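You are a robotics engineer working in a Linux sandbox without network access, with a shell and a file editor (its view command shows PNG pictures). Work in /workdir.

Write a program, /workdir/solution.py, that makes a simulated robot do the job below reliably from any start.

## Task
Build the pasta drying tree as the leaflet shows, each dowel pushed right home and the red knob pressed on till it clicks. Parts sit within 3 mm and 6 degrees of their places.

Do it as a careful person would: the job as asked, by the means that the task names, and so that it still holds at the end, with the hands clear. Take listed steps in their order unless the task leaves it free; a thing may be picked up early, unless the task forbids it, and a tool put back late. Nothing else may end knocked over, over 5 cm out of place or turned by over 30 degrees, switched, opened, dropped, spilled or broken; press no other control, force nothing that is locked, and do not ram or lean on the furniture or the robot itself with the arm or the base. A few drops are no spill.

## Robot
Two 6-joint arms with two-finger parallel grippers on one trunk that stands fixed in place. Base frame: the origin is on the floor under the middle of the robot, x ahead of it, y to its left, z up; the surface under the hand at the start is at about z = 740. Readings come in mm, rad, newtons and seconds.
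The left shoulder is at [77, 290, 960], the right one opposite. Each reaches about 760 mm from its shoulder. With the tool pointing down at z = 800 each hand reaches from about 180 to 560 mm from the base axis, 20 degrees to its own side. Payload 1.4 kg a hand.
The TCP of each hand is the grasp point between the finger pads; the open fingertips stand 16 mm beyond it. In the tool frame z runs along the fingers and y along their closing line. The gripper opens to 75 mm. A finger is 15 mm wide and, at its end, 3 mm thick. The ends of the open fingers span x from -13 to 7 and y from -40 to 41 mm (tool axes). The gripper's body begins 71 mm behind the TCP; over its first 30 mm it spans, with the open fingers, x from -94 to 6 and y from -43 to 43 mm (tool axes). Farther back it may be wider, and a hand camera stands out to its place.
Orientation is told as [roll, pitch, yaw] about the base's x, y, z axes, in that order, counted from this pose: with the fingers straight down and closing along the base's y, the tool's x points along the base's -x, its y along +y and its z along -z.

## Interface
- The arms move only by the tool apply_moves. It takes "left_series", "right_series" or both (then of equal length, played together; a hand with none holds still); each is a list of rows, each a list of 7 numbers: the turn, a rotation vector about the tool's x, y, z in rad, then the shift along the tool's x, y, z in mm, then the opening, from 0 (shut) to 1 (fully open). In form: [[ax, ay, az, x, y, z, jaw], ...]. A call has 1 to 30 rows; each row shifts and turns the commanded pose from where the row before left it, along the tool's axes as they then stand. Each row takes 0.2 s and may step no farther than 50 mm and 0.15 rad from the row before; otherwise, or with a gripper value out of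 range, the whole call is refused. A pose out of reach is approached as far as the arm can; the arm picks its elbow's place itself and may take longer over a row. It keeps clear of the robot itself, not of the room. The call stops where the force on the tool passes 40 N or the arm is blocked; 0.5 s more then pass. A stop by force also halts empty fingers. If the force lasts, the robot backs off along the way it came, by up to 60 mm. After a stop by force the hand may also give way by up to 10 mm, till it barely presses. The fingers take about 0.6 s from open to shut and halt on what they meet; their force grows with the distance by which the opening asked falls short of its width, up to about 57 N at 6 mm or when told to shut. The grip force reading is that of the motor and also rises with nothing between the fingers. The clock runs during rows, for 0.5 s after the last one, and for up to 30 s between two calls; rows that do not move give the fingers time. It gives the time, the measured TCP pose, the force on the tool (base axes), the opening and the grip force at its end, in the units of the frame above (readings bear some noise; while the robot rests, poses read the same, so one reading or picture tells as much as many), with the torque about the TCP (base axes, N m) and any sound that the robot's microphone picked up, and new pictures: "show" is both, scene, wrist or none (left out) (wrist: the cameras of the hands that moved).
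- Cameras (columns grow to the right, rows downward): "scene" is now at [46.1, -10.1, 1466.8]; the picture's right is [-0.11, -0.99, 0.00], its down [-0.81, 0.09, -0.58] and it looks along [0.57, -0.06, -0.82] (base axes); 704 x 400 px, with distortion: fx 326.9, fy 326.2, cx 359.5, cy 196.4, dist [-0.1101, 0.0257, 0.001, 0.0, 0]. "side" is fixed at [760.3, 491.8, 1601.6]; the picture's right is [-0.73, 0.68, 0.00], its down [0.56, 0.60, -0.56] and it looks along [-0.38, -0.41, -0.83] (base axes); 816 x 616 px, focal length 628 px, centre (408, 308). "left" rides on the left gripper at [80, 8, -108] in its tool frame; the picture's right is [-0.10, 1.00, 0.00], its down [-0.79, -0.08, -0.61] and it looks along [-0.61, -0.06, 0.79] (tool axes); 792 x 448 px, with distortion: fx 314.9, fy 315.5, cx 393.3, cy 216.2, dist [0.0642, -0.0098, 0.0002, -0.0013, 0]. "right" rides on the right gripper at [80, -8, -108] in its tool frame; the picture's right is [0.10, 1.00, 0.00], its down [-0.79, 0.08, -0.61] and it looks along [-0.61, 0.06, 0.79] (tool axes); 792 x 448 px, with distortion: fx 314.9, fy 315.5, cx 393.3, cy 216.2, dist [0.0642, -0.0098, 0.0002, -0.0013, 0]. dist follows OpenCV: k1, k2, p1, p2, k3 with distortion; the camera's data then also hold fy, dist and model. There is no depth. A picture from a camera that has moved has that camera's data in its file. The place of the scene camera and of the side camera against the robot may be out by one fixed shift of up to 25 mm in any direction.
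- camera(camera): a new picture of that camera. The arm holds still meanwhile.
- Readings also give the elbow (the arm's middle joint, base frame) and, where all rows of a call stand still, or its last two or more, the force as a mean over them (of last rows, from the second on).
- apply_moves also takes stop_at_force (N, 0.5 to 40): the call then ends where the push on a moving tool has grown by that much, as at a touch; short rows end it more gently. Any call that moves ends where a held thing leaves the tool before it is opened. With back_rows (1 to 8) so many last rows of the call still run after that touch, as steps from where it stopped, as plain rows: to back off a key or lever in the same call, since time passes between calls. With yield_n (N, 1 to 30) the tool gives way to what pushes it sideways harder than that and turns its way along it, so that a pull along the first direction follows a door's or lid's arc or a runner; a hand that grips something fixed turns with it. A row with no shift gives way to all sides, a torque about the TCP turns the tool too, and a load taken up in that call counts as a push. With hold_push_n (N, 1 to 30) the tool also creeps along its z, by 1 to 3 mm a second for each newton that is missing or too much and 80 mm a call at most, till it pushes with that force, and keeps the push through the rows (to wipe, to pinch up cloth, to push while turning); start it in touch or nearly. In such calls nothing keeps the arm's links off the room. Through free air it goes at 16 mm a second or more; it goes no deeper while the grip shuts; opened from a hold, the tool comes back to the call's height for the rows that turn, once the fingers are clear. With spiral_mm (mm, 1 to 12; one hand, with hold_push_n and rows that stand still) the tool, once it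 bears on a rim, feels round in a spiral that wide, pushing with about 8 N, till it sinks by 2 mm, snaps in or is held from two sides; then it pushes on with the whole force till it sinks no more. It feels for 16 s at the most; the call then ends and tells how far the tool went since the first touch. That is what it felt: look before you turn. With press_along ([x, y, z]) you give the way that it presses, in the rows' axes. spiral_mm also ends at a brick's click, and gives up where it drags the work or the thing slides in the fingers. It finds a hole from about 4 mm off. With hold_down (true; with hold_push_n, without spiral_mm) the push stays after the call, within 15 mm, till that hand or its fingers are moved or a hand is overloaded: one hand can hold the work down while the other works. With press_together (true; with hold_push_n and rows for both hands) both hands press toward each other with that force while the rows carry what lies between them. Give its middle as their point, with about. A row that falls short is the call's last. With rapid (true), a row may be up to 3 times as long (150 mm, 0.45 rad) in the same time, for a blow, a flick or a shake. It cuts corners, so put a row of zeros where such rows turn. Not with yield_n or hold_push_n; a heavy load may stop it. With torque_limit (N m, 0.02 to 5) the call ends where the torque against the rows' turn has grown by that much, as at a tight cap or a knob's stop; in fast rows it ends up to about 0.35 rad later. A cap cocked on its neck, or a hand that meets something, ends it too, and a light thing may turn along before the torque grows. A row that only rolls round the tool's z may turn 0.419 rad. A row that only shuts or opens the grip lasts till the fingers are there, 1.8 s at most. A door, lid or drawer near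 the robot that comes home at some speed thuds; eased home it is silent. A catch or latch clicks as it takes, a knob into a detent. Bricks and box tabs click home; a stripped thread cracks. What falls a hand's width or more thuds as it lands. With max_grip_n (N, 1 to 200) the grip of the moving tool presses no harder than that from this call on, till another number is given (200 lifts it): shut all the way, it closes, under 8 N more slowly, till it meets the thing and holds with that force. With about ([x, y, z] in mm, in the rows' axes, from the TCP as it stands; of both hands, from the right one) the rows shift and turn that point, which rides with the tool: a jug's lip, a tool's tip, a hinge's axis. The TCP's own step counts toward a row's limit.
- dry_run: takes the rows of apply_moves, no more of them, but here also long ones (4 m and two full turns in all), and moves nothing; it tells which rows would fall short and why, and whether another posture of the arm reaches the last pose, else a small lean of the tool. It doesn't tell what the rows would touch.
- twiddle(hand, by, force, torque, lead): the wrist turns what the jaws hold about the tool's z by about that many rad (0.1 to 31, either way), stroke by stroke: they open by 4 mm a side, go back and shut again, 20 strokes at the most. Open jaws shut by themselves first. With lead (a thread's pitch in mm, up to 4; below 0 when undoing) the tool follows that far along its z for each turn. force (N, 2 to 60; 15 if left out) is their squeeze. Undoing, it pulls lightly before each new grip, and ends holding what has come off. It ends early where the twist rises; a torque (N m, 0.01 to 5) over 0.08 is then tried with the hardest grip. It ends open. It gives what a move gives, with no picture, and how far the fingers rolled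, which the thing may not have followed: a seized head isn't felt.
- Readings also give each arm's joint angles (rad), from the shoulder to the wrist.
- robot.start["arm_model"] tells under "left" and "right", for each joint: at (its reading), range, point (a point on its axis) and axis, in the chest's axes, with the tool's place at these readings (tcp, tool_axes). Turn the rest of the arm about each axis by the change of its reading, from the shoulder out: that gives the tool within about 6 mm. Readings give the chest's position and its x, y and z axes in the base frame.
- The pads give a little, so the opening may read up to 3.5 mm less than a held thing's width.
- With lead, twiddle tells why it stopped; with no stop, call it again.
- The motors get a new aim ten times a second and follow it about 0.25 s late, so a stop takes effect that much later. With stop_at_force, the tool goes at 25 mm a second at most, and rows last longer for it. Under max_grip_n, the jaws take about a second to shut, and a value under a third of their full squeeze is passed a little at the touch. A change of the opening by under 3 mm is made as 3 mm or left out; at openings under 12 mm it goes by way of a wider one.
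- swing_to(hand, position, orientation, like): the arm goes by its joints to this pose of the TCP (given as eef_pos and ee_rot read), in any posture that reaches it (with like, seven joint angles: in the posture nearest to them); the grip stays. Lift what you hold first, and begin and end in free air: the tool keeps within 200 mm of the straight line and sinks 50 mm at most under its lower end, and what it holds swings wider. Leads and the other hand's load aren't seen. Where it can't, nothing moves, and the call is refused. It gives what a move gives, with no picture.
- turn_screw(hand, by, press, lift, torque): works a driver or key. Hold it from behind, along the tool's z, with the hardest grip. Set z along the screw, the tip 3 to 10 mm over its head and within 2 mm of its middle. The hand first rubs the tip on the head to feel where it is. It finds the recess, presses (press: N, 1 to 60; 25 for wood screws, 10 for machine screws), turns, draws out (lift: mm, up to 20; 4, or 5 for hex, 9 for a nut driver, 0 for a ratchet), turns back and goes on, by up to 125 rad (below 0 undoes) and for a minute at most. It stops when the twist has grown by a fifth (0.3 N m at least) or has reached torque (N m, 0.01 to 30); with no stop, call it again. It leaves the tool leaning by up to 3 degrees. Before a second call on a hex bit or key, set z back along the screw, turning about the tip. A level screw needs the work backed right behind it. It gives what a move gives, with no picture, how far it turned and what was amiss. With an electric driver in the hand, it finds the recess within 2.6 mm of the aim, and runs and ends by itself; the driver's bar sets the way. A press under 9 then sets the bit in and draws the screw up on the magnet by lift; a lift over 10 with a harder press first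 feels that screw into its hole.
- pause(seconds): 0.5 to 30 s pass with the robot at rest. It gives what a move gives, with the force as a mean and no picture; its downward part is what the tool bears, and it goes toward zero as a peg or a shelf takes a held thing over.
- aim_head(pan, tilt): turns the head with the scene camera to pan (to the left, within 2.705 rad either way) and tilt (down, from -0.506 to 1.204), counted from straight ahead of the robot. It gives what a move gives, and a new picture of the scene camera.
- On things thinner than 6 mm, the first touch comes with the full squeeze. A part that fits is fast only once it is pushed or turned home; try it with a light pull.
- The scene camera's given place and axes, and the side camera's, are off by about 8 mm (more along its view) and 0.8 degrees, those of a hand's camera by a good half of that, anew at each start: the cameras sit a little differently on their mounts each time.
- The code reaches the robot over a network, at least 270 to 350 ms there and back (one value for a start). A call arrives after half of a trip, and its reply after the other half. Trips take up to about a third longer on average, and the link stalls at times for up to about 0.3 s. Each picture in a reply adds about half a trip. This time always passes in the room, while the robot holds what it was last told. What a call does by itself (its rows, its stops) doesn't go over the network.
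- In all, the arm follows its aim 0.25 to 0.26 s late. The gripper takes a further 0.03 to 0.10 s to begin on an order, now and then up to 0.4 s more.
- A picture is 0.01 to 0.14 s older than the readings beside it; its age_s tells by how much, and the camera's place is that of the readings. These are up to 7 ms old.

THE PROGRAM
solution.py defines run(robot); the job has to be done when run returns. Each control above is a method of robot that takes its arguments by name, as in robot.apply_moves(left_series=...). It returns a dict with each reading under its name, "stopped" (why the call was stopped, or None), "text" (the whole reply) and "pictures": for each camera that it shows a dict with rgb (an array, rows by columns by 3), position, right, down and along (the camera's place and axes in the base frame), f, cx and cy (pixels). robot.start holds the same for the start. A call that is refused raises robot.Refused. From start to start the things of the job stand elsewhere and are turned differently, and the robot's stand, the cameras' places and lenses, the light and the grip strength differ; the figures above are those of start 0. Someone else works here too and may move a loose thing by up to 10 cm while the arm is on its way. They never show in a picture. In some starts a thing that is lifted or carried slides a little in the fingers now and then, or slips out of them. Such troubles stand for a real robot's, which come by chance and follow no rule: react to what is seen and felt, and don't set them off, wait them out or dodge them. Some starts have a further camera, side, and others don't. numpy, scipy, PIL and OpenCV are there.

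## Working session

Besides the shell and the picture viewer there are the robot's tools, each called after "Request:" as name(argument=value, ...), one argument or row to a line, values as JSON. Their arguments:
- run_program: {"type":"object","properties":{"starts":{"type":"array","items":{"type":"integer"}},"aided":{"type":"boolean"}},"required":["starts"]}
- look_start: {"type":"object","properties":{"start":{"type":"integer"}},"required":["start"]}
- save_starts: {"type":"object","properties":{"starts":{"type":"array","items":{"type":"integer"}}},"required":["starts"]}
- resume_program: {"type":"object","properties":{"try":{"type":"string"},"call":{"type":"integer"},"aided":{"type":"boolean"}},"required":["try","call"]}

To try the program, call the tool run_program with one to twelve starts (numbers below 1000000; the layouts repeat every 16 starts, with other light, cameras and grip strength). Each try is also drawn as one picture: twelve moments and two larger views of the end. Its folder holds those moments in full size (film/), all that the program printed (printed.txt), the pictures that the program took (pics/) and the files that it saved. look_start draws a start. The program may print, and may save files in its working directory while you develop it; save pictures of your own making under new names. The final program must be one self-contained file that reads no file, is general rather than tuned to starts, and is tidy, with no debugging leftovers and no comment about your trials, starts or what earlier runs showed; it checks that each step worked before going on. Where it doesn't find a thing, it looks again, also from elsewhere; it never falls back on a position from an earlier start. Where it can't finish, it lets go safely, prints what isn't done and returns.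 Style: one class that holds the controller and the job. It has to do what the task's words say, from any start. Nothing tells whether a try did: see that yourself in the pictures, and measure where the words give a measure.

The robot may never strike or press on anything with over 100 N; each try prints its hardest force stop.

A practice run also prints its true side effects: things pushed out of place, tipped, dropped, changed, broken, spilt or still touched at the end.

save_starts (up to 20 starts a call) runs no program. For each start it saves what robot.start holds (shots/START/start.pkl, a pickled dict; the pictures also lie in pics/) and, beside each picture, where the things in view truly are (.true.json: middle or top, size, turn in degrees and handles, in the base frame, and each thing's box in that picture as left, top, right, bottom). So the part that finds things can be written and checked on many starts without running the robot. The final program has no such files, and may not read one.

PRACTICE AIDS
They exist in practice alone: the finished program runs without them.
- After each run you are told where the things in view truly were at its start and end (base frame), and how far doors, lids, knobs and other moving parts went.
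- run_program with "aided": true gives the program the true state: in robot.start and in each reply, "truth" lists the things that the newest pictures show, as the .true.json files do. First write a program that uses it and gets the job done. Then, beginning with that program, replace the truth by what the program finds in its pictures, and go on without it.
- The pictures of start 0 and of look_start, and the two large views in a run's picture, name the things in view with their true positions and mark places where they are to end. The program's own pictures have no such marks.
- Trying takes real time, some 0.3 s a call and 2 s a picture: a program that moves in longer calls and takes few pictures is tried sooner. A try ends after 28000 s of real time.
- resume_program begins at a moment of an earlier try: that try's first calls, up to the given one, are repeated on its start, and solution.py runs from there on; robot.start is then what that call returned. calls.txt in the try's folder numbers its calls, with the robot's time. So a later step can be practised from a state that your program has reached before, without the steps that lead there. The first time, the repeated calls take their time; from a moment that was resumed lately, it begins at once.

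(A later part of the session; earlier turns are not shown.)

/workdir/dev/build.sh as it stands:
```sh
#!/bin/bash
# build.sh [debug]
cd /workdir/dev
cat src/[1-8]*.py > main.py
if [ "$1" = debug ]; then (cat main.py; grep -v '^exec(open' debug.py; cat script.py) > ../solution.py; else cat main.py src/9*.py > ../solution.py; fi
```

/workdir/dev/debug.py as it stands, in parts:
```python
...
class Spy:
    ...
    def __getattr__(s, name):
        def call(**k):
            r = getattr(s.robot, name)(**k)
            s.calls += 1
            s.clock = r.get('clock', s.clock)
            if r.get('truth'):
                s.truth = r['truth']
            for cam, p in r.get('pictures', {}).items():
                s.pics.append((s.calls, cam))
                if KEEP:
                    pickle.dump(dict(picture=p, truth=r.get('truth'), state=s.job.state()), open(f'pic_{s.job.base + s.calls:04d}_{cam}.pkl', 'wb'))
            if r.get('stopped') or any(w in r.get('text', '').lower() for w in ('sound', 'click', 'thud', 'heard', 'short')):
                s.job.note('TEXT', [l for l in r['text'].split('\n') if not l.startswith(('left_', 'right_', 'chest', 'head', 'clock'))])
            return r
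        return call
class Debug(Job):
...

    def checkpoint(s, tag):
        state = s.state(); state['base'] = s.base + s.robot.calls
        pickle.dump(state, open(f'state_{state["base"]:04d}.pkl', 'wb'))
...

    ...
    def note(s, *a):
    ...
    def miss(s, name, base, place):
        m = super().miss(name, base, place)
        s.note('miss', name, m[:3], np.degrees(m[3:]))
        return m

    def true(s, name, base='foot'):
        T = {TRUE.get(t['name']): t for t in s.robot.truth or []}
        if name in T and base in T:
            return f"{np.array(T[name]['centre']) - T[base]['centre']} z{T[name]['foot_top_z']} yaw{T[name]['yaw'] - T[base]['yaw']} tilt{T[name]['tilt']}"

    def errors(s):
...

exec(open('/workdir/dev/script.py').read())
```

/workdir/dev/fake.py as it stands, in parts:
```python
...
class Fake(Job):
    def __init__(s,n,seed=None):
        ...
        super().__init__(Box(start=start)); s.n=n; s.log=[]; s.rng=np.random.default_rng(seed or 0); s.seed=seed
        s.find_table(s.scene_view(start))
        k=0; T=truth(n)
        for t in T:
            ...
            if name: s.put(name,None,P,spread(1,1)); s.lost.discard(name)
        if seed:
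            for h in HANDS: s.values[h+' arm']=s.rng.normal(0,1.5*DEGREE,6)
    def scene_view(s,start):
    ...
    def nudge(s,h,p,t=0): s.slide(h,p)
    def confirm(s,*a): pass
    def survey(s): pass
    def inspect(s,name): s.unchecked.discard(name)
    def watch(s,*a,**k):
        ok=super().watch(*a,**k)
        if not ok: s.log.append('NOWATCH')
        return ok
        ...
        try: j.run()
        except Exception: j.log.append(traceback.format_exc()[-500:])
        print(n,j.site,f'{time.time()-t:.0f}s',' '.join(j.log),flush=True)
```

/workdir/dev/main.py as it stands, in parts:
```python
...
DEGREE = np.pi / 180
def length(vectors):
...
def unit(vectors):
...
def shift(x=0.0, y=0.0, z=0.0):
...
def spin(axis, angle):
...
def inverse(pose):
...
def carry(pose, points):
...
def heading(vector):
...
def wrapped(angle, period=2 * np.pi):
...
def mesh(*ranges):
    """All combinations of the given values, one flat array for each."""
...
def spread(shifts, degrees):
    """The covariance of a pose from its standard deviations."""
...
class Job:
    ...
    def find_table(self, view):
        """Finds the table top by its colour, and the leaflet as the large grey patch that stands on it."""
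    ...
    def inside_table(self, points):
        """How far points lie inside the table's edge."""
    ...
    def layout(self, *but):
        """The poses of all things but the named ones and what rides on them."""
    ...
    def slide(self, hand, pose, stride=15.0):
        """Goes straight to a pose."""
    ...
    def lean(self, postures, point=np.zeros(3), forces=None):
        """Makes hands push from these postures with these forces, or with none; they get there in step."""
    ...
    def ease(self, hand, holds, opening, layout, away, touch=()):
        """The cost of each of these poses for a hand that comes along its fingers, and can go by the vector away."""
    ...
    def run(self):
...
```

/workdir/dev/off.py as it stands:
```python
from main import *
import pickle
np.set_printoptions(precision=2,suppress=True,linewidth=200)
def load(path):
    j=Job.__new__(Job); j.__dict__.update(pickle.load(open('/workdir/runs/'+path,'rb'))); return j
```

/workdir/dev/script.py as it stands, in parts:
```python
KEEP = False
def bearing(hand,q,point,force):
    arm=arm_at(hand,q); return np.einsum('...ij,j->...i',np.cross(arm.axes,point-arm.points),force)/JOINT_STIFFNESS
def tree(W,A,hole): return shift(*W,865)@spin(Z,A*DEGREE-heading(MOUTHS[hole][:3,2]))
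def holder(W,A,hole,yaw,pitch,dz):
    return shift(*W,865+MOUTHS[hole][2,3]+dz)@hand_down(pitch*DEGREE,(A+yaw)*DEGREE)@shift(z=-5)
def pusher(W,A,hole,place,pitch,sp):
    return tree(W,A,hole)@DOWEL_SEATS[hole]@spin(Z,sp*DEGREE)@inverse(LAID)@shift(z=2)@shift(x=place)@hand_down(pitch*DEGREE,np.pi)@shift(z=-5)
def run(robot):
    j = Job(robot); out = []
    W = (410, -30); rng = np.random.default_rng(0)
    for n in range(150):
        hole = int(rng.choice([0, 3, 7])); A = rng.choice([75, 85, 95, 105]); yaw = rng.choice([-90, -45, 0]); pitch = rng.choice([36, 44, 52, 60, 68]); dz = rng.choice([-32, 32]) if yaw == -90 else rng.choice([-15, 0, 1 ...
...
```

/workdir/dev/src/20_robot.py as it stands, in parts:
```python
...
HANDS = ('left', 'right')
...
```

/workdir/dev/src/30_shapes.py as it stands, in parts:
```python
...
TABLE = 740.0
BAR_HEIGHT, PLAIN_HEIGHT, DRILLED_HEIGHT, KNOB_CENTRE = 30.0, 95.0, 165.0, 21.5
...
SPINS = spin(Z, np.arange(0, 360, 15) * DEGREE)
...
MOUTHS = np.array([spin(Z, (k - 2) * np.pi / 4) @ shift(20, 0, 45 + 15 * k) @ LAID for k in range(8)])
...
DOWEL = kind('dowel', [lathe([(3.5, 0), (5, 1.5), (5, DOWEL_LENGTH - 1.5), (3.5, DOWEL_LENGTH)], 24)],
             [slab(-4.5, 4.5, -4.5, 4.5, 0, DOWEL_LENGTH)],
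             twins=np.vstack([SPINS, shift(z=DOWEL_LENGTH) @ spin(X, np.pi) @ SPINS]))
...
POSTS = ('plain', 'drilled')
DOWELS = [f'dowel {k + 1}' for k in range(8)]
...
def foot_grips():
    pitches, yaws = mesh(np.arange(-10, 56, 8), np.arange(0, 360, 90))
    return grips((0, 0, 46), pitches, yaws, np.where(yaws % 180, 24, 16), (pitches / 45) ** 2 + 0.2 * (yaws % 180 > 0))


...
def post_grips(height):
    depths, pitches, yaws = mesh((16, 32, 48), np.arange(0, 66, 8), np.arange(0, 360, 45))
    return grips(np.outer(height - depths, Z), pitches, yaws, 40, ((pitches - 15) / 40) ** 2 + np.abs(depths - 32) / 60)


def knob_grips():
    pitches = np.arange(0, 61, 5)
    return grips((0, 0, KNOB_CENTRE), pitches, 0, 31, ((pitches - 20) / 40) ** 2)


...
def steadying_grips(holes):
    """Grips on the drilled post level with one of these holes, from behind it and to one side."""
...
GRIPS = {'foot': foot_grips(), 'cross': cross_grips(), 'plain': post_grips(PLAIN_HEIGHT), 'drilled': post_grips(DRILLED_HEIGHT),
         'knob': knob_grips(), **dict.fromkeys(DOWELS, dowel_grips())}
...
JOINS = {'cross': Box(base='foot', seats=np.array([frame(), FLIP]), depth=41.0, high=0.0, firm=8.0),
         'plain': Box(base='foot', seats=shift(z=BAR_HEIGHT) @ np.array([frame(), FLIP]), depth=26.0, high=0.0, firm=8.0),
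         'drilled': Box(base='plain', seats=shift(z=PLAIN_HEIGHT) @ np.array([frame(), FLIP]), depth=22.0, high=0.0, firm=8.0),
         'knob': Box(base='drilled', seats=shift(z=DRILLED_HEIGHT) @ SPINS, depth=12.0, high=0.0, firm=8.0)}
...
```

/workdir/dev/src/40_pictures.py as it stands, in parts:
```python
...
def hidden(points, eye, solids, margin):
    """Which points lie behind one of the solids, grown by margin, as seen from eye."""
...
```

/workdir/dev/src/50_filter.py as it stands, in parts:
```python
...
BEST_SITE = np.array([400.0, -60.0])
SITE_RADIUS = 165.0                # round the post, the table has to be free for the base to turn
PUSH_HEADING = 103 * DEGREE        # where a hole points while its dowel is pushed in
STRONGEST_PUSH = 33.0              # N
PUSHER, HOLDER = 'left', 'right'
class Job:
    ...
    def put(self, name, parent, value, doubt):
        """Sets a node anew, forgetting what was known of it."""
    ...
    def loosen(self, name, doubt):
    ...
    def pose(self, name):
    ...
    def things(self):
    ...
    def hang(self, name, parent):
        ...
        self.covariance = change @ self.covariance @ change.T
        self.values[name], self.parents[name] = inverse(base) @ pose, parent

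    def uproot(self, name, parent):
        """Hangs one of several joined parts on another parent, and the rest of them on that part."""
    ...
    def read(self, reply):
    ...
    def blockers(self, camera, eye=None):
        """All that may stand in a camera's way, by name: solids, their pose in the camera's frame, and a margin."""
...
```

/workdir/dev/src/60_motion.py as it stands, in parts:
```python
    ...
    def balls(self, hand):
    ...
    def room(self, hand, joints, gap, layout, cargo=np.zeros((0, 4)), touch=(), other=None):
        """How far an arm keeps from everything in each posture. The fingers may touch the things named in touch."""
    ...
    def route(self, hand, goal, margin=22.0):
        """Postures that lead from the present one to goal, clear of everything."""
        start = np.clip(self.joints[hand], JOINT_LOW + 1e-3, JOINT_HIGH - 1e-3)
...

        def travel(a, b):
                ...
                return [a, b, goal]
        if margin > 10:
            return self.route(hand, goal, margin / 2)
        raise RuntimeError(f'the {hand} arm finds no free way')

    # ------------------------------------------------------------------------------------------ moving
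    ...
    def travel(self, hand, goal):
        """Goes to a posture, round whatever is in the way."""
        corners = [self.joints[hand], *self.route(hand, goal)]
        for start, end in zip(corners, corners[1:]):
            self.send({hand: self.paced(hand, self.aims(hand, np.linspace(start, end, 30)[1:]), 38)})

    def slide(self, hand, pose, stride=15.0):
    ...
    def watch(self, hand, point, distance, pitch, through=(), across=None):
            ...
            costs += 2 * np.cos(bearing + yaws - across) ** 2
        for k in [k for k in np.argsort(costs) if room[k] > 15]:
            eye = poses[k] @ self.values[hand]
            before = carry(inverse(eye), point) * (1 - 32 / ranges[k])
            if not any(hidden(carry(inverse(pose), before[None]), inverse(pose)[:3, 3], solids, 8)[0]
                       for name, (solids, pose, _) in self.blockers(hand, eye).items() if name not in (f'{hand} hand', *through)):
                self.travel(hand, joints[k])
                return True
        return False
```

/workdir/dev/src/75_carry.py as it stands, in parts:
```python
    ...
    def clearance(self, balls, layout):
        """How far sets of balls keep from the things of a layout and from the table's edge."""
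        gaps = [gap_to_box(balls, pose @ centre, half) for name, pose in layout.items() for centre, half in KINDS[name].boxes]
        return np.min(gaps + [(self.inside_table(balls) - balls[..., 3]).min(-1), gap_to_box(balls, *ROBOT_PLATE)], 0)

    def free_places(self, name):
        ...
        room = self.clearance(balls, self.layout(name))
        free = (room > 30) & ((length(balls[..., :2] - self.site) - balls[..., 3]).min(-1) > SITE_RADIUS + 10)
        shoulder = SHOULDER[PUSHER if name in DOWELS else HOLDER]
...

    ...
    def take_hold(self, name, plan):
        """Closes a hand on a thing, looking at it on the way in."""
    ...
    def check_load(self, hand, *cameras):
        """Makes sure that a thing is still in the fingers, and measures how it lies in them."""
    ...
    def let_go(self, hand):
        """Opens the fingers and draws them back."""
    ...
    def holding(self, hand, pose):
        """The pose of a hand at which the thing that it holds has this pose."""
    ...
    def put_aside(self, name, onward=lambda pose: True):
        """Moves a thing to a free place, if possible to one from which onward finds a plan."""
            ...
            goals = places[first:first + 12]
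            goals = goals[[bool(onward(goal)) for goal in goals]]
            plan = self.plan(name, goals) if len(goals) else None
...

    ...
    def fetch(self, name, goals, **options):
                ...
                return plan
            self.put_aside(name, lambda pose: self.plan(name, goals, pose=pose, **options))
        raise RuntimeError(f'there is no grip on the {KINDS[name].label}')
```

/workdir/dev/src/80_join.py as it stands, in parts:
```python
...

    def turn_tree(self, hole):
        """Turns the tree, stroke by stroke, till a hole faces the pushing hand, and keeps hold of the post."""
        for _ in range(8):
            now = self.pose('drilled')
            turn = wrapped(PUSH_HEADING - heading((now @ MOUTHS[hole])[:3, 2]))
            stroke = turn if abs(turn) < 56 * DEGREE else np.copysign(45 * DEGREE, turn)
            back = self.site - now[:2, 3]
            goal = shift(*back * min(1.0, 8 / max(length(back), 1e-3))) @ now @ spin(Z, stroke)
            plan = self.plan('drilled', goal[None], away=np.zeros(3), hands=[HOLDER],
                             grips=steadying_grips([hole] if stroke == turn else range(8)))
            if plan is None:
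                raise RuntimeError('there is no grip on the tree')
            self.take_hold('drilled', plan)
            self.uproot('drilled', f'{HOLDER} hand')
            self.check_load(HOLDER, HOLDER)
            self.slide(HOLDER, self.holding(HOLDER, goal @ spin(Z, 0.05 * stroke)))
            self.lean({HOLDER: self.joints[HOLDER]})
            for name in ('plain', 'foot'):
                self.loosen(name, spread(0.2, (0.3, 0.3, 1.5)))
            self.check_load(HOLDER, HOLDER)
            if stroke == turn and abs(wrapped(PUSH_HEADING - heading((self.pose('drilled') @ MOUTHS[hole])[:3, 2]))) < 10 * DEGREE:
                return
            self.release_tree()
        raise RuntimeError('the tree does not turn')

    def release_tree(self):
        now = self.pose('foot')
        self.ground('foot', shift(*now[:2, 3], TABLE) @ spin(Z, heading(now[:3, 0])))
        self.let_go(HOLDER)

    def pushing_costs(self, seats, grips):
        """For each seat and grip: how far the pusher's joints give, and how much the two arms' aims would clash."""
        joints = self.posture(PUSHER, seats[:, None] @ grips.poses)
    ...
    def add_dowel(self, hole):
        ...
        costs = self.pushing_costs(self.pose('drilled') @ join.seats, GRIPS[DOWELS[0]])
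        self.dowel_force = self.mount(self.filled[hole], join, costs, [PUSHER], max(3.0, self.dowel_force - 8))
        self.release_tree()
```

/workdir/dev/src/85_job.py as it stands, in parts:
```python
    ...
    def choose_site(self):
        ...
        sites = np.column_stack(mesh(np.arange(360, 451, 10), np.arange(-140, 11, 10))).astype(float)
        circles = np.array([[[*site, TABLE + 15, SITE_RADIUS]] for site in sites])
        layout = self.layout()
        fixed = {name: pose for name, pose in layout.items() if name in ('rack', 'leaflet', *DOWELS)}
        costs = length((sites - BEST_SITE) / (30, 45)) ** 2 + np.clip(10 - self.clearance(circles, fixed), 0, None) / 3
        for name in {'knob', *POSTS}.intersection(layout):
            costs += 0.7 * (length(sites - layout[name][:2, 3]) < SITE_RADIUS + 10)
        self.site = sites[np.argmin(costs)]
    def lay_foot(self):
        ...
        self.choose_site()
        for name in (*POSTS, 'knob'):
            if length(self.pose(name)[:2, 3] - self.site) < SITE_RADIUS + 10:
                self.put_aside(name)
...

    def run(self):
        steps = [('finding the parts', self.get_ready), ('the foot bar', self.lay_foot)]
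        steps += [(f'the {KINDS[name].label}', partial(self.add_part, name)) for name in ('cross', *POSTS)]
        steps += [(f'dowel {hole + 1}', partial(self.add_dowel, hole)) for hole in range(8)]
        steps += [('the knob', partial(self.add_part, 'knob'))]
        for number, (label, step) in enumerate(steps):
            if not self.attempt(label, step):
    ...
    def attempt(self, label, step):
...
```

```bash
cd /workdir/dev; python3 - <<'E'
s=open('fake.py').read()
s=s.replace("        s.find_table(s.scene_view(start))\n","")
s=s.replace("        if seed:\n","""        x0=min(t['centre'][0] for t in T)-50; s.table=ConvexHull([(x0,-600),(x0,600),(x0+700,600),(x0+700,-600)]).equations
        R=s.pose('rack'); s.put('leaflet',None,shift(R[0,3]+215,R[1,3]-30,TABLE),spread(1,1)); s.lost.discard('leaflet')
        if seed:
""")
open('fake.py','w').write(s)
E
export OMP_NUM_THREADS=1 OPENBLAS_NUM_THREADS=1; (timeout 500 python3 fake.py 7 2 4 > /tmp/a.txt &  timeout 500 python3 fake.py 0 1 3 > /tmp/b.txt; wait); cat /tmp/a.txt /tmp/b.txt
```

```text
Not done: dowel 8, the knob.
7 [400. -60.] 15s plain:rp16c0.3 foot:lp6c0.3 cross:rp10c1.9 plain:rp8c0.4 drilled:rp24c0.7 Tp68 d1:lp30@138c5.8 Tp68 d2:lp30@138c5.0 Tp60 d3:lp40@128c5.2 Tp60 d4:lp40@138c5.1 Tp52 d5:lp50@119c5.4 Tp60 d6:lp40@138c4.8 Tp60 d7:lp45@129c4.8 FAIL dowel 8: there is no grip on the tree
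Not done: the knob.
2 [390. -60.] 15s foot:rp2c0.5 cross:rp20c2.1 plain:lp32c0.2 drilled:rp24c0.3 Tp68 d1:lp25@137c8.3 Tp68 d2:lp25@127c5.6 Tp60 d3:lp30@138c6.2 Tp60 d4:lp35@138c5.9 Tp52 d5:lp35@148c8.0 Tp52 d6:lp45@119c6.5 Tp60 d7:lp40@128c5.4 Tp60 d8:lp45@119c5.5 TOW knob FAIL the knob: no hand reaches the knob
Not done: dowel 8, the knob.
4 [400. -60.] 6s plain:rp16c0.3 foot:rp46c1.8 cross:rp20c1.9 plain:rp8c0.6 drilled:rp24c0.6 Tp60 Tp60 Tp68 d1:lp35@138c7.8 Tp68 d2:lp35@128c4.9 Tp60 d3:lp35@138c4.9 Tp60 d4:lp35@138c4.8 Tp52 d5:lp50@119c5.3 Tp60 d6:lp40@138c4.8 Tp60 d7:lp45@129c4.8 FAIL dowel 8: there is no grip on the tree
Not done: dowel 8, the knob.
0 [410. -60.] 5s foot:lp14c1.2 cross:lp20c2.6 plain:rp32c0.2 drilled:rp24c0.9 Tp60 Tp60 Tp68 d1:lp40@128c4.6 Tp68 d2:lp40@138c4.6 Tp60 d3:lp40@138c4.6 Tp60 d4:lp40@138c4.6 Tp52 d5:lp50@129c4.8 Tp60 d6:lp45@139c4.5 Tp60 d7:lp45@139c4.5 FAIL dowel 8: there is no grip on the tree
Not done: dowel 8, the knob.
1 [400. -60.] 7s foot:lp14c0.4 cross:rp0c1.5 plain:rp8c0.3 drilled:rp24c0.4 Tp68 d1:lp35@128c5.1 Tp68 d2:lp35@128c5.0 Tp60 d3:lp35@138c4.9 Tp60 d4:lp35@138c4.9 Tp52 d5:lp50@129c5.2 Tp60 d6:lp40@138c4.8 Tp60 d7:lp45@129c4.8 FAIL dowel 8: there is no grip on the tree
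Not done: dowel 6, dowel 7, dowel 8, the knob.
3 [450. -60.] 6s knob:rp20c0.2 foot:rp22c1.4 cross:rp10c2.1 plain:rp8c0.4 drilled:rp32c0.3 Tp68 d1:lp50@129c4.5 Tp68 d2:lp45@139c4.4 Tp60 d3:lp45@149c4.9 Tp60 d4:lp50@139c4.3 Tp60 d5:lp40@138c5.9 FAIL dowel 6: there is no grip on the tree
```

```bash
cd /workdir/dev; python3 - <<'E'
p='src/80_join.py'; s=open(p).read()
a=s.index('    def turn_tree'); b=s.index('    def release_tree')
s=s[:a]+'''    def turn_tree(self, hole):
        """Turns the tree, stroke by stroke, till a hole faces the pushing hand, and takes hold of the post behind it."""
        for _ in range(8):
            now = self.pose('drilled')
            turn = wrapped(PUSH_HEADING - heading((now @ MOUTHS[hole])[:3, 2]))
            faces, back = abs(turn) < 9 * DEGREE, self.site - now[:2, 3]
            stroke = 0.0 if faces else np.clip(1.05 * turn, -52 * DEGREE, 52 * DEGREE)
            goal = shift(*back * min(1.0, 8 / max(length(back), 1e-3))) @ now @ spin(Z, stroke)
            if HOLDER not in self.taken:
                plan = self.plan('drilled', goal[None], away=np.zeros(3), hands=[HOLDER], grips=steadying_grips([hole] if faces else range(8)))
                if plan is None:
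                    raise RuntimeError('there is no grip on the tree')
                self.take_hold('drilled', plan)
                self.uproot('drilled', f'{HOLDER} hand')
                self.check_load(HOLDER, HOLDER)
                if faces:
                    return
            self.slide(HOLDER, self.holding(HOLDER, goal))
            self.lean({HOLDER: self.joints[HOLDER]})
            for name in ('plain', 'foot'):
                self.loosen(name, spread(0.2, (0.3, 0.3, 1.5)))
            self.release_tree()
        raise RuntimeError('the tree does not turn')

'''+s[b:]
s=s.replace('''        self.let_go(HOLDER)

    def pushing''','''        self.let_go(HOLDER)
        self.confirm(['drilled'], HOLDER)

    def pushing''')
s=s.replace('''max(3.0, self.dowel_force - 8))
        self.release_tree()
''','''max(3.0, self.dowel_force - 8))
        if hole == len(DOWELS) - 1:
            self.release_tree()
''')
open(p,'w').write(s)
p='src/50_filter.py'; s=open(p).read()
s=s.replace("SITE_RADIUS = 165.0                # round the post, the table has to be free for the base to turn\n","SITE_RADIUS = 165.0                # round the post, the table has to be free for the base to turn\nKEEP_OFF = {'plain': 175.0, 'drilled': 175.0, 'knob': 270.0}   # nearer to the site, a part is in the way or out of reach\n")
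open(p,'w').write(s)
p='src/75_carry.py'; s=open(p).read()
s=s.replace(".min(-1) > SITE_RADIUS + 10)",".min(-1) > KEEP_OFF.get(name, SITE_RADIUS) + 10)")
open(p,'w').write(s)
p='src/85_job.py'; s=open(p).read()
s=s.replace('''        for name in {'knob', *POSTS}.intersection(layout):
            costs += 0.7 * (length(sites - layout[name][:2, 3]) < SITE_RADIUS + 10)''','''        for name, distance in KEEP_OFF.items():
            costs += 0.4 * (length(sites - layout[name][:2, 3]) < distance)''')
s=s.replace('''        for name in (*POSTS, 'knob'):
            if length(self.pose(name)[:2, 3] - self.site) < SITE_RADIUS + 10:''','''        for name, distance in KEEP_OFF.items():
            if length(self.pose(name)[:2, 3] - self.site) < distance:''')
open(p,'w').write(s)
E
./build.sh debug; cat > fk.sh <<'E'
#!/bin/bash
export OMP_NUM_THREADS=1 OPENBLAS_NUM_THREADS=1
echo "$@" | tr ' ' '\n' | xargs -P2 -n1 timeout 280 python3 fake.py | grep -v '^Not done' | sort -n
E
chmod +x fk.sh; ./fk.sh $(seq 0 15)
```

```text
           ~~~~~~~~~~^^^^^^^^^^^^^^^^^^^^^^^^
           ~~~~~~~~~~^^^^^^^^^^^^^^^^^^^^^^^^
           ~~~~~~~~~~^^^^^^^^^^^^^^^^^^^^^^^^
           ~~~~~~~~~~^^^^^^^^^^^^^^^^^^^^^^^^
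           ~~~~~~~~~~^^^^^^^^^^^^^^^^^^^^^^^^
           ~~~~~~~~~~^^^^^^^^^^^^^^^^^^^^^^^^
           ~~~~~~~~~~^^^^^^^^^^^^^^^^^^^^^^^^
           ~~~~~~~~~~^^^^^^^^^^^^^^^^^^^^^^^^
           ~~~~~~~~~~^^^^^^^^^^^^^^^^^^^^^^^^
           ~~~~~~~~~~^^^^^^^^^^^^^^^^^^^^^^^^
           ~~~~~~~~~~^^^^^^^^^^^^^^^^^^^^^^^^
           ~~~~~~~~~~^^^^^^^^^^^^^^^^^^^^^^^^
           ~~~~~~~~~~^^^^^^^^^^^^^^^^^^^^^^^^
           ~~~~~~~~~~^^^^^^^^^^^^^^^^^^^^^^^^
    raise RuntimeError(f'the {hand} arm finds no free way')
    raise RuntimeError(f'the {hand} arm finds no free way')
    raise RuntimeError(f'the {hand} arm finds no free way')
    raise RuntimeError(f'the {hand} arm finds no free way')
    raise RuntimeError(f'the {hand} arm finds no free way')
    raise RuntimeError(f'the {hand} arm finds no free way')
    raise RuntimeError(f'the {hand} arm finds no free way')
    return self.route(hand, goal, margin / 2)
    return self.route(hand, goal, margin / 2)
    return self.route(hand, goal, margin / 2)
    return self.route(hand, goal, margin / 2)
    return self.route(hand, goal, margin / 2)
    return self.route(hand, goal, margin / 2)
    return self.route(hand, goal, margin / 2)
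    return self.route(hand, goal, margin / 2)
    return self.route(hand, goal, margin / 2)
    return self.route(hand, goal, margin / 2)
    return self.route(hand, goal, margin / 2)
    return self.route(hand, goal, margin / 2)
    return self.route(hand, goal, margin / 2)
    return self.route(hand, goal, margin / 2)
  File "/workdir/dev/main.py", line 1004, in route
  File "/workdir/dev/main.py", line 1004, in route
  File "/workdir/dev/main.py", line 1004, in route
  File "/workdir/dev/main.py", line 1004, in route
  File "/workdir/dev/main.py", line 1004, in route
  File "/workdir/dev/main.py", line 1004, in route
  File "/workdir/dev/main.py", line 1004, in route
  File "/workdir/dev/main.py", line 1004, in route
  File "/workdir/dev/main.py", line 1004, in route
  File "/workdir/dev/main.py", line 1004, in route
  File "/workdir/dev/main.py", line 1004, in route
  File "/workdir/dev/main.py", line 1004, in route
  File "/workdir/dev/main.py", line 1004, in route
  File "/workdir/dev/main.py", line 1004, in route
  File "/workdir/dev/main.py", line 1005, in route
  File "/workdir/dev/main.py", line 1005, in route
  File "/workdir/dev/main.py", line 1005, in route
  File "/workdir/dev/main.py", line 1005, in route
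  File "/workdir/dev/main.py", line 1005, in route
  File "/workdir/dev/main.py", line 1005, in route
  File "/workdir/dev/main.py", line 1005, in route
0 [410. -60.] 12s foot:lp14c1.2 cross:lp20c2.6 plain:rp32c0.2 drilled:rp24c0.9 Tp60 Tp60 Tp68 d1:lp40@128c4.8 Tp68 d2:lp40@138c4.6 Tp68 d3:lp40@138c4.6 Tp68 d4:lp40@138c4.6 Tp68 d5:lp45@139c4.5 Tp68 d6:lp45@139c4.5 Tp68 d7:lp45@139c4.5 Tp68 d8:lp50@139c4.5 FAIL dowel 8: the dowel is not home                                   ~~~~~~~~~~^^^^^^^^^^^^
RuntimeError: the left arm finds no free way
RuntimeError: the right arm finds no free way
RuntimeError: the right arm finds no free way
RuntimeError: the right arm finds no free way
RuntimeError: the right arm finds no free way
RuntimeError: the right arm finds no free way
RuntimeError: the right arm finds no free way
1 [400. -60.] 10s foot:lp14c0.4 cross:rp0c1.5 plain:rp8c0.3 drilled:rp24c0.4 Tp68 Tp68 d1:lp35@128c5.1 Tp68 d2:lp35@128c5.0 Tp68 d3:lp35@138c4.9 Tp68 d4:lp35@138c4.9 Tp68 d5:lp40@138c4.8 Tp68 d6:lp40@138c4.8 Tp68 d7:lp45@129c4.8 Tp68 d8:lp45@119c5.5 knob:rp30c0.1 FAIL the knob: the knob is not home
2 [390. -60.] 1s TOW knob FAIL the foot bar: no hand reaches the knob
3 [450. -60.] 10s knob:rp20c0.2 foot:rp22c1.4 cross:rp10c2.1 plain:rp8c0.4 drilled:rp32c0.3 Tp68 Tp68 d1:lp50@129c4.4 Tp68 d2:lp45@139c4.4 Tp68 d3:lp40@138c4.5 Tp68 d4:lp50@139c4.3 Tp68 d5:lp40@128c5.1 Tp68 d6:lp35@138c9.5 Tp68 d7:lp50@119c7.9 Tp68 d8:lp50@119c8.2 knob:rp35c0.2
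4 [400. -60.] 10s plain:rp16c0.3 knob:rp5c0.4 foot:rp46c1.8 cross:rp20c1.9 plain:rp8c0.6 drilled:rp24c0.6 Tp60 Tp60 Tp68 d1:lp35@128c7.8 Tp68 d2:lp35@128c4.9 Tp68 d3:lp35@138c4.9 Tp68 d4:lp35@138c4.8 Tp68 d5:lp40@128c4.8 Tp68 d6:lp40@138c4.8 Tp68 d7:lp45@129c4.8 Tp68 d8:lp45@129c4.7 knob:rp45c0.4 FAIL the knob: the knob is not home
5 [400. -60.] 9s plain:rp8c0.3 drilled:rp24c0.1 foot:rp2c0.3 cross:rp10c2.0 plain:rp16c0.3 drilled:rp24c0.4 Tp68 d1:lp20@127c6.3 Tp68 d2:lp25@127c6.0 Tp68 d3:lp30@118c5.9 Tp68 d4:lp30@128c5.9 Tp68 d5:lp35@118c5.8 Tp68 d6:lp35@128c5.9 Tp68 d7:lp40@118c5.9 Tp68 d8:lp40@118c6.0 knob:rp30c2.0
6 [450. -70.] 11s knob:rp30c0.2 foot:rp6c1.8 cross:rp0c1.8 plain:rp32c0.9 drilled:rp32c0.4 Tp68 Tp68 d1:lp50@139c4.0 Tp68 d2:lp50@129c4.0 Tp68 d3:lp50@139c4.0 Tp60 d4:lp50@149c4.4 Tp60 d5:lp50@149c4.5 Tp60 d6:lp50@149c4.5 Tp60 d7:lp50@149c4.4 Tp60 d8:lp50@149c7.7 knob:rp35c0.2
7 [400. -60.] 15s plain:rp16c0.3 foot:lp6c0.3 cross:rp10c1.9 plain:rp8c0.4 drilled:rp24c0.7 Tp60 Tp68 d1:lp30@138c5.8 Tp68 d2:lp30@138c5.0 Tp68 d3:lp35@138c4.9 Tp68 d4:lp35@138c4.9 Tp68 d5:lp40@128c4.8 Tp68 d6:lp40@128c4.8 Tp68 d7:lp45@129c4.8 Tp68 d8:lp45@129c4.8 knob:rp30c0.1
8 [400. -60.] 20s cross:rp10c1.5 foot:rp14c0.2 cross:rp0c1.8 plain:rp8c0.3 drilled:rp24c0.2 Tp68 d1:lp40@128c4.8 Tp68 d2:lp45@129c4.6 Tp68 d3:lp45@129c4.6 Tp68 d4:lp45@139c4.5 Tp68 d5:lp45@139c4.5 Tp68 d6:lp45@139c4.5 Tp68 d7:lp50@139c4.5 Tp68 d8:lp50@139c4.5 TOW knob FAIL the knob: no hand reaches the knob
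9 [450. -60.] 21s plain:rp16c0.3 drilled:rp40c0.4 knob:rp20c0.2 foot:lp22c0.7 TOW cross cross:rp40c2.4 plain:rp8c0.6 drilled:rp32c0.8 Tp68 Tp60 Tp68 d1:lp45@139c4.4 Tp68 d2:lp45@139c4.4 Tp68 d3:lp50@139c4.3 Tp68 d4:lp50@139c4.3 Tp68 d5:lp50@139c4.3 Tp68 d6:lp50@129c4.4 Tp68 d7:lp50@129c7.2 Tp60 d8:lp50@129c8.1 FAIL dowel 8: the dowel is not home                                   ~~~~~~~~~~^^^^^^^^^^^^
10 [400. -50.] 16s cross:rp0c2.0 foot:lp30c1.2 cross:rp0c1.5 plain:rp32c0.4 FAIL the plain post: the left arm finds no free way                                    ~~~~~~~~~~^^^^^^^^^^^^
11 [430. -60.] 19s plain:rp16c0.3 drilled:rp32c0.2 knob:rp25c0.2 foot:rp22c0.9 cross:rp0c2.0 plain:rp16c0.3 drilled:rp32c1.1 Tp60 Tp68 Tp68 d1:lp50@139c4.0 Tp68 d2:lp50@129c4.0 Tp68 d3:lp50@129c4.1 Tp68 d4:lp50@139c4.1 Tp68 d5:lp50@139c4.1 Tp68 d6:lp50@139c4.1 Tp68 d7:lp50@139c4.2 Tp68 d8:lp50@139c4.1 FAIL dowel 8: the dowel is not home                                   ~~~~~~~~~~^^^^^^^^^^^^
12 [400. -60.] 17s drilled:rp16c0.0 knob:rp20c0.2 foot:lp14c0.5 cross:rp0c3.3 plain:lp16c0.3 drilled:rp24c0.9 Tp60 Tp60 Tp68 Tp68 d1:lp40@138c4.7 Tp68 d2:lp50@139c4.2 Tp68 d3:lp50@139c4.2 Tp68 d4:lp50@139c4.2 Tp68 d5:lp50@139c4.3 Tp68 d6:lp50@139c4.3 Tp68 d7:lp50@139c4.3 FAIL dowel 7: the dowel is not home                                   ~~~~~~~~~~^^^^^^^^^^^^
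13 [400. -60.] 11s drilled:rp16c0.0 knob:rp20c0.3 foot:lp14c0.5 cross:lp20c2.2 plain:rp8c0.5 drilled:rp24c0.3 Tp68 Tp68 d1:lp40@138c4.5 Tp68 d2:lp45@129c4.5 Tp68 d3:lp45@129c4.6 Tp68 d4:lp45@139c4.5 Tp68 d5:lp45@139c4.5 Tp68 d6:lp50@139c4.5 Tp68 d7:lp50@139c4.5 Tp68 d8:lp50@139c4.4 knob:rp30c0.4 FAIL the knob: the knob is not home
14 [450. -60.] 13s foot:rp2c0.8 cross:lp50c3.8 plain:rp8c0.5 drilled:rp32c1.0 Tp60 Tp68 Tp68 d1:lp50@139c4.0 Tp68 d2:lp50@139c4.0 Tp68 d3:lp50@139c4.0 Tp60 d4:lp50@139c4.4 Tp60 d5:lp50@139c4.4 Tp60 d6:lp50@139c4.3 Tp60 d7:lp50@139c4.2 Tp60 d8:lp50@149c8.2 FAIL dowel 8: the dowel is not home                                   ~~~~~~~~~~^^^^^^^^^^^^
15 [400. -60.] 16s plain:rp16c0.3 knob:rp5c0.3 foot:rp30c1.4 cross:lp20c1.9 plain:rp8c0.4 drilled:rp24c0.9 Tp68 Tp68 Tp68 Tp68 d1:lp30@128c4.8 Tp68 d2:lp40@138c4.1 Tp68 d3:lp50@139c3.9 Tp68 d4:lp50@139c3.9 Tp68 d5:lp50@139c4.1 Tp68 d6:lp50@139c4.1 Tp68 d7:lp50@139c4.1 FAIL dowel 7: the dowel is not home                                   ~~~~~~~~~~^^^^^^^^^^^^
```

```bash
cd /workdir/dev; python3 - <<'E'
p='src/30_shapes.py'; s=open(p).read()
s=s.replace("pitches = np.arange(0, 61, 5)\n","pitches = np.arange(-40, 61, 5)\n")
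s=s.replace("mesh((16, 32, 48), np.arange(0, 66, 8), np.arange(0, 360, 45))","mesh((16, 32, 48), np.arange(-32, 66, 8), np.arange(0, 360, 45))")
s=s.replace("mesh(np.arange(-10, 56, 8), np.arange(0, 360, 90))","mesh(np.arange(-26, 56, 8), np.arange(0, 360, 90))")
open(p,'w').write(s)
p='src/85_job.py'; s=open(p).read()
s=s.replace("""        circles = np.array([[[*site, TABLE + 15, SITE_RADIUS]] for site in sites])
""","""        middles = np.array([[[*site, TABLE, 0]] for site in sites])
""")
s=s.replace("np.clip(10 - self.clearance(circles, fixed), 0, None) / 3","np.clip(SITE_RADIUS - self.clearance(middles, fixed), 0, None) / 3")
s=s.replace('''            if length(self.pose(name)[:2, 3] - self.site) < distance:
                self.put_aside(name)
''','''            onward = partial(self.plan, name, shift(*self.site, TABLE + HEIGHTS[name]) @ SPINS, hands=[HOLDER] if name == 'knob' else HANDS)
            if length(self.pose(name)[:2, 3] - self.site) < distance or not onward():
                self.put_aside(name, onward)
''')
open(p,'w').write(s)
p='src/50_filter.py'; s=open(p).read()
s=s.replace("SITE_RADIUS = 165.0  ","HEIGHTS = {'plain': BAR_HEIGHT, 'drilled': BAR_HEIGHT + PLAIN_HEIGHT, 'knob': BAR_HEIGHT + PLAIN_HEIGHT + DRILLED_HEIGHT}\nSITE_RADIUS = 165.0  ")
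open(p,'w').write(s)
p='src/75_carry.py'; s=open(p).read()
s=s.replace("(self.inside_table(balls) - balls[..., 3]).min(-1), gap","(self.inside_table(balls) - balls[..., 3]).min(-1) + 20, gap")
s=s.replace("bool(onward(goal))","bool(onward(pose=goal))")
s=s.replace("self.put_aside(name, lambda pose: self.plan(name, goals, pose=pose, **options))","self.put_aside(name, partial(self.plan, name, goals, **options))")
open(p,'w').write(s)
p='src/60_motion.py'; s=open(p).read()
s=s.replace('''            if not any(hidden(carry(inverse(pose), before[None]), inverse(pose)[:3, 3], solids, 8)[0]
                       for name, (solids, pose, _) in self.blockers(hand, eye).items() if name not in (f'{hand} hand', *through)):
                self.travel(hand, joints[k])
                return True
''','''            if any(hidden(carry(inverse(pose), before[None]), inverse(pose)[:3, 3], solids, 8)[0]
                   for name, (solids, pose, _) in self.blockers(hand, eye).items() if name not in (f'{hand} hand', *through)):
                continue
            if self.route(hand, joints[k]):
                self.travel(hand, joints[k])
                return True
''')
s=s.replace('''        if margin > 10:
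            return self.route(hand, goal, margin / 2)
        raise RuntimeError(f'the {hand} arm finds no free way')
''','''        return self.route(hand, goal, margin / 2) if margin > 10 else []
''')
s=s.replace('''"""Postures that lead from the present one to goal, clear of everything."""''','''"""Postures that lead from the present one to goal, clear of everything; none if no way is found."""''')
s=s.replace('''        corners = [self.joints[hand], *self.route(hand, goal)]
''','''        corners = [self.joints[hand], *self.route(hand, goal)]
        if len(corners) < 2:
            raise RuntimeError(f'the {hand} arm finds no free way')
''')
s=s.replace("for k in [k for k in np.argsort(costs) if room[k] > 15]:","for k in [k for k in np.argsort(costs) if room[k] > 15][:60]:")
open(p,'w').write(s)
s=open('fake.py').read()
s=s.replace("    def confirm(s,*a): pass\n","""    def confirm(s,*a): pass
    def loosen(s,*a): pass
    def pin(s,*a): pass
    def is_home(s,*a): return True
    def ground(s,name,pose): s.uproot(name,None); s.values[name]=pose
""")
s=s.replace("j.log.append(traceback.format_exc()[-500:])","j.log.append(traceback.format_exc()[-100:].replace('\\n',' '))")
s=s.replace("x0=min(t['centre'][0] for t in T)-50","x0=min(t['centre'][0] for t in T)-60")
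open('fake.py','w').write(s)
E
./build.sh debug; ./fk.sh $(seq 0 15) | sed -E 's/ Tp68//g; s/d[1-8]:lp//g'
```

```text
0 [400. -60.] 8s foot:lp6c1.0 cross:lp20c2.1 plain:rp8c0.4 drilled:rp32c1.2 Tp60 40@128c4.6 40@138c4.7 40@138c4.7 40@138c4.7 45@139c4.6 45@139c4.6 45@139c4.5 50@139c4.5 knob:rp30c0.2
1 [400. -60.] 9s foot:lp6c0.2 cross:rp0c1.7 plain:rp8c0.5 drilled:rp24c0.3 Tp60 35@128c5.2 35@128c5.0 35@138c4.9 35@138c4.9 40@138c4.8 40@138c4.8 45@129c4.8 45@119c5.5 knob:rp30c0.1
2 [400. -60.] 8s knob:rp20c1.3 foot:lp14c0.4 cross:rp0c2.0 plain:rp16c0.3 drilled:rp24c0.2 25@137c8.4 25@127c5.7 30@128c5.6 35@128c5.5 35@128c5.5 40@128c5.4 40@128c5.5 45@119c5.4 knob:rp30c0.1
3 [430. -60.] 15s knob:rp20c0.2 foot:rp22c1.0 cross:rp10c2.1 plain:rp8c0.4 drilled:rp24c0.2 45@139c4.4 50@129c4.4 40@138c4.5 50@139c4.4 45@119c7.6 40@138c8.3 50@119c8.1 25@137c10.6 knob:rp35c0.2
4 [400. -60.] 15s plain:rp16c0.3 knob:rp5c0.4 foot:rp46c1.8 cross:rp20c1.9 plain:rp8c0.6 drilled:rp24c0.6 Tp60 Tp60 35@128c7.8 35@128c4.9 35@138c4.9 35@138c4.8 40@128c4.8 40@138c4.8 45@129c4.8 45@129c4.8 knob:rp35c0.2
5 [400. -60.] 17s plain:rp8c0.3 drilled:rp24c0.1 foot:rp2c0.3 cross:rp10c2.0 plain:rp16c0.3 drilled:rp24c0.4 20@127c6.3 25@127c6.0 30@118c5.9 30@128c5.9 35@118c5.8 35@128c5.9 40@118c5.9 40@118c6.0 knob:rp30c2.0
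6 [ 450. -100.] 12s knob:rp30c0.2 foot:rp2c0.7 cross:rp0c1.8 plain:rp32c0.8 drilled:rp32c0.5 50@139c4.0 50@139c4.1 50@139c4.1 Tp60 50@139c4.2 Tp60 50@139c4.5 Tp60 50@139c4.8 Tp60 50@149c5.0 Tp60 50@149c8.3 knob:rp35c0.2
7 [400. -60.] 22s plain:rp16c0.3 foot:lp6c0.3 cross:rp10c1.9 plain:rp8c0.4 drilled:rp24c0.7 Tp60 30@138c5.8 30@138c5.0 35@138c4.9 35@138c4.9 40@128c4.8 40@128c4.8 45@129c4.8 45@129c4.8 knob:rp30c0.1
8 [400. -60.] 13s cross:rp10c1.5 foot:rp6c0.2 cross:rp0c1.8 plain:rp8c0.3 drilled:rp24c0.2 40@128c4.8 45@129c4.7 45@129c4.6 45@139c4.5 45@139c4.5 45@139c4.5 50@139c4.5 50@139c4.5 knob:rp35c4.8
9 [440. -60.] 25s plain:rp16c0.3 drilled:rp40c0.4 knob:rp25c0.1 foot:lp14c0.4 TOW cross cross:rp40c2.8 plain:rp8c0.4 drilled:rp32c0.8 50@129c4.4 45@139c4.4 50@139c4.4 50@139c4.3 50@139c4.3 45@139c4.4 50@139c7.2 50@129c7.9 knob:rp35c0.2
10 [400. -50.] 95s cross:rp0c2.0 foot:lp30c1.1 cross:rp0c1.6 plain:rp32c0.4 drilled:lp32c1.1 Tp60 Tp60 Tp60 50@129c4.3 50@129c4.3 50@129c4.3 50@129c4.3 50@139c4.3 50@139c4.3 50@139c4.3 45@129c4.5 knob:rp25c0.1 knob:rp25c0.1 knob:rp25c0.1 knob:rp25c0.1 knob:rp25c0.1 FAIL the knob: there is no grip on the knob
11 [390. -60.] 16s plain:rp16c0.3 knob:rp25c0.2 foot:rp22c1.2 cross:rp0c1.9 plain:rp16c0.3 drilled:rp48c2.0 Tp60 50@139c4.0 50@139c4.0 50@139c4.1 50@139c4.1 50@129c4.2 50@139c4.2 50@139c4.2 50@139c4.3 knob:rp30c0.1
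12 [400. -60.] 14s drilled:rp16c0.0 knob:rp20c0.2 foot:lp14c0.5 cross:rp0c3.3 plain:lp16c0.3 drilled:rp24c0.9 Tp60 Tp60 40@138c4.6 50@139c4.2 50@139c4.2 50@139c4.2 50@139c4.3 50@139c4.3 50@139c4.3 50@139c4.3 knob:rp30c0.3
13 [400. -60.] 12s drilled:rp16c0.0 knob:rp20c0.3 foot:lp14c0.5 cross:lp20c2.2 plain:rp8c0.5 drilled:rp24c0.3 40@138c4.5 45@129c4.5 45@129c4.6 45@139c4.5 45@139c4.5 50@139c4.5 50@139c4.5 50@139c4.4 knob:rp30c0.2
14 [450. -60.] 64s foot:rp6c0.2 cross:lp50c3.1 plain:rp8c0.4 drilled:rp32c1.2 50@139c4.1 50@139c4.0 50@139c4.0 50@139c4.0 50@139c4.1 50@139c4.1 50@139c4.1 50@129c7.1 knob:rp25c0.1 knob:rp25c0.1 knob:rp25c0.1 knob:rp25c0.1 knob:rp25c0.1 FAIL the knob: there is no grip on the knob
15 [400. -60.] 20s plain:rp16c0.3 knob:rp5c0.3 foot:rp30c1.4 cross:lp20c1.9 plain:rp8c0.4 drilled:rp24c0.9 30@128c4.8 40@138c4.1 50@139c3.9 50@139c3.9 50@139c4.1 50@139c4.1 50@139c4.1 50@139c4.2 knob:rp50c0.9
```

```bash
cd /workdir/dev; cat > t.py <<'E'
from fake import *
j=Fake(14)
orig=j.add_part
def ap(name):
    if name=='knob':
        print({n:j.pose(n)[:3,3].round() for n in j.things()}, j.pose('drilled')[:3,2]); raise RuntimeError('x')
    orig(name)
j.add_part=ap
j.run()
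g=j.pose('drilled')@JOINS['knob'].seats
print(j.ease('right',g[:,None]@GRIPS['knob'].poses,55,j.layout('knob'),37*Z).min(0))
print(j.ease('right',g[:,None]@GRIPS['knob'].poses,55,{},37*Z).min(0))
E
python3 t.py
```

```text
{'foot': array([449., -59., 740.]), 'cross': array([449., -59., 740.]), 'drilled': array([451., -59., 839.]), 'plain': array([449., -59., 768.]), 'knob': array([ 441., -403.,  740.]), 'dowel 1': array([459., -64., 871.]), 'dowel 2': array([461., -57., 882.]), 'dowel 3': array([457., -51., 893.]), 'dowel 4': array([450., -50., 904.]), 'dowel 5': array([444., -53., 915.]), 'dowel 6': array([443., -60., 926.]), 'dowel 7': array([447., -66., 937.]), 'dowel 8': array([456., -68., 942.]), 'rack': array([501., 439., 740.]), 'leaflet': array([716., 409., 740.])} [0.01 0.   0.73]
Not done: the knob.
[inf inf inf inf inf inf inf inf inf inf inf inf inf inf inf inf inf inf inf inf inf]
[0.94 0.9  0.87 0.85 0.86 1.3  1.93  inf  inf  inf 1.12 0.   0.01 0.01 0.01 0.01 0.01 0.01 0.01 0.01 0.01]
```

```bash
cd /workdir/dev; sed -i 's/self.values\[name\], self.parents\[name\] = inverse(base) @ pose, parent/self.values[name], self.parents[name] = twist(twist_of(inverse(base) @ pose)), parent/' src/50_filter.py
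python3 - <<'E'
s=open('debug.py').read()
s=s.replace('''    def true(s, name''','''    def attempt(s, label, step):
        s.note('STEP', label); s.checkpoint(label); t = time.time()
        try:
            ok = super().attempt(label, step)
        except Exception:
            s.note(traceback.format_exc()); print(traceback.format_exc()[-500:]); raise SystemExit
        s.note('DONE', label, ok, f'{time.time() - t:.0f}s real')
        return ok

    def take_hold(s, name, plan):
        g = plan.grip
        d = f'p{np.degrees(np.arcsin(-g[2,2])):.0f}@{g[2,3]:.0f}' if name in DOWELS else f'p{np.degrees(np.arccos(-g[2,2])):.0f} {g[:3,3].round()}'
        s.note('GRIP', name, plan.hand, d, f'cost {plan.cost:.1f}')
        super().take_hold(name, plan)
        s.note('gap', s.gap[plan.hand])

    def lean(s, postures, point=np.zeros(3), forces=None):
        r = super().lean(postures, point, forces)
        if forces:
            s.note('lean', ' '.join(f'{h} {length(f):.0f} felt {s.force[h] @ unit(f + 1e-9):.0f} err {np.abs(s.aim[h] - s.joints[h]).max():.2f}' for h, f in forces.items()))
        return r

    def feel(s, name, base):
        z = super().feel(name, base)
        s.note('true', s.depth(name, base))
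        return z

    def depth(s, name, base):
        T = s.robot.truth or []
        post = [t for t in T if t['name'] == 'drilled post']
        if name in DOWELS and post:
            mine = carry(s.pose(name), DOWEL.middle)
            d = min((t for t in T if t['name'] == 'dowel'), key=lambda t: length(t['centre'] - mine), default=None)
            return d and f"r {length((np.array(d['centre']) - post[0]['centre'])[:2]):.1f} tilt {d['tilt']} post {post[0]['centre']} {post[0]['tilt']}"
        return s.true(name, base)

    def true(s, name''')
s=s.replace("""        m = super().miss(name, base, place)
        s.note('miss', name, m[:3], np.degrees(m[3:]))
""","""        m = super().miss(name, base, place)
        if name in DOWELS:
            R = (s.pose(base) @ place)[:3, :3]; U = np.c_[Z, np.cross(R[:, 2], Z), R[:, 2]].T @ R
        else:
            U = np.eye(3)
        text = f'miss {name} {(U @ m[:3]).round(1)} {np.degrees(U @ m[3:]).round(1)}'
        if text != s.__dict__.get('said'):
            s.note(text); s.said = text
""")
s=s.replace("    def checkpoint(s, tag):","    def checkpoint(s, tag):\n        if not hasattr(s, 'aim'): return")
s=s.replace("if r.get('stopped') or any(w in r.get('text', '').lower() for w in ('sound', 'click', 'thud', 'heard', 'short')):\n                s.job.note('TEXT', [l for l in r['text'].split('\\n') if not l.startswith(('left_', 'right_', 'chest', 'head', 'clock'))])",
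"if r.get('stopped') or any(w in r.get('text', '').lower() for w in ('sound', 'click', 'thud', 'heard', 'short')):\n                s.job.note('TEXT', [l for l in r['text'].split('\\n') if not l.startswith(('left_', 'right_', 'chest', 'head', 'clock', 'left joints', 'right joints'))])")
s=s.replace("                if KEEP:","                if KEEP or cam == 'scene':")
open('debug.py','w').write(s)
p='src/85_job.py'; s=open(p).read()
s=s.replace("    def run(self):\n        steps = [","    def steps(self):\n        steps = [")
s=s.replace("""        steps += [('the knob', partial(self.add_part, 'knob'))]
        for number""","""        return steps + [('the knob', partial(self.add_part, 'knob'))]

    def run(self):
        steps = self.steps()
        for number""")
open(p,'w').write(s)
open('script.py','w').write('''KEEP = False
RESUME = None
def run(robot):
    j = Debug(robot, RESUME and RESUME[0])
    if RESUME:
        steps = j.steps(); j.steps = lambda: steps[[l for l, _ in steps].index(RESUME[1]):]
        j.state = lambda: {k: v for k, v in j.__dict__.items() if k not in ('robot', 'file', 'steps', 'state')}
    try:
        j.run()
    except SystemExit:
        pass
''')
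E
./build.sh debug; ./fk.sh 10 14 | sed -E 's/ Tp68//g; s/d[1-8]:lp//g'
```

```text
10 [400. -50.] 22s cross:rp0c2.0 foot:lp30c1.1 cross:rp0c1.6 plain:rp32c0.4 drilled:lp32c1.1 Tp60 Tp60 Tp60 50@129c4.3 50@129c4.3 50@129c4.3 50@129c4.3 50@139c4.3 50@139c4.3 50@139c4.3 50@129c4.6 knob:rp30c0.1
14 [450. -60.] 8s foot:rp6c0.2 cross:lp50c3.1 plain:rp8c0.4 drilled:rp32c1.2 50@139c4.1 50@139c4.0 50@139c4.0 50@139c4.0 50@139c4.1 50@139c4.1 50@139c4.1 50@129c7.2 knob:rp35c0.2
```

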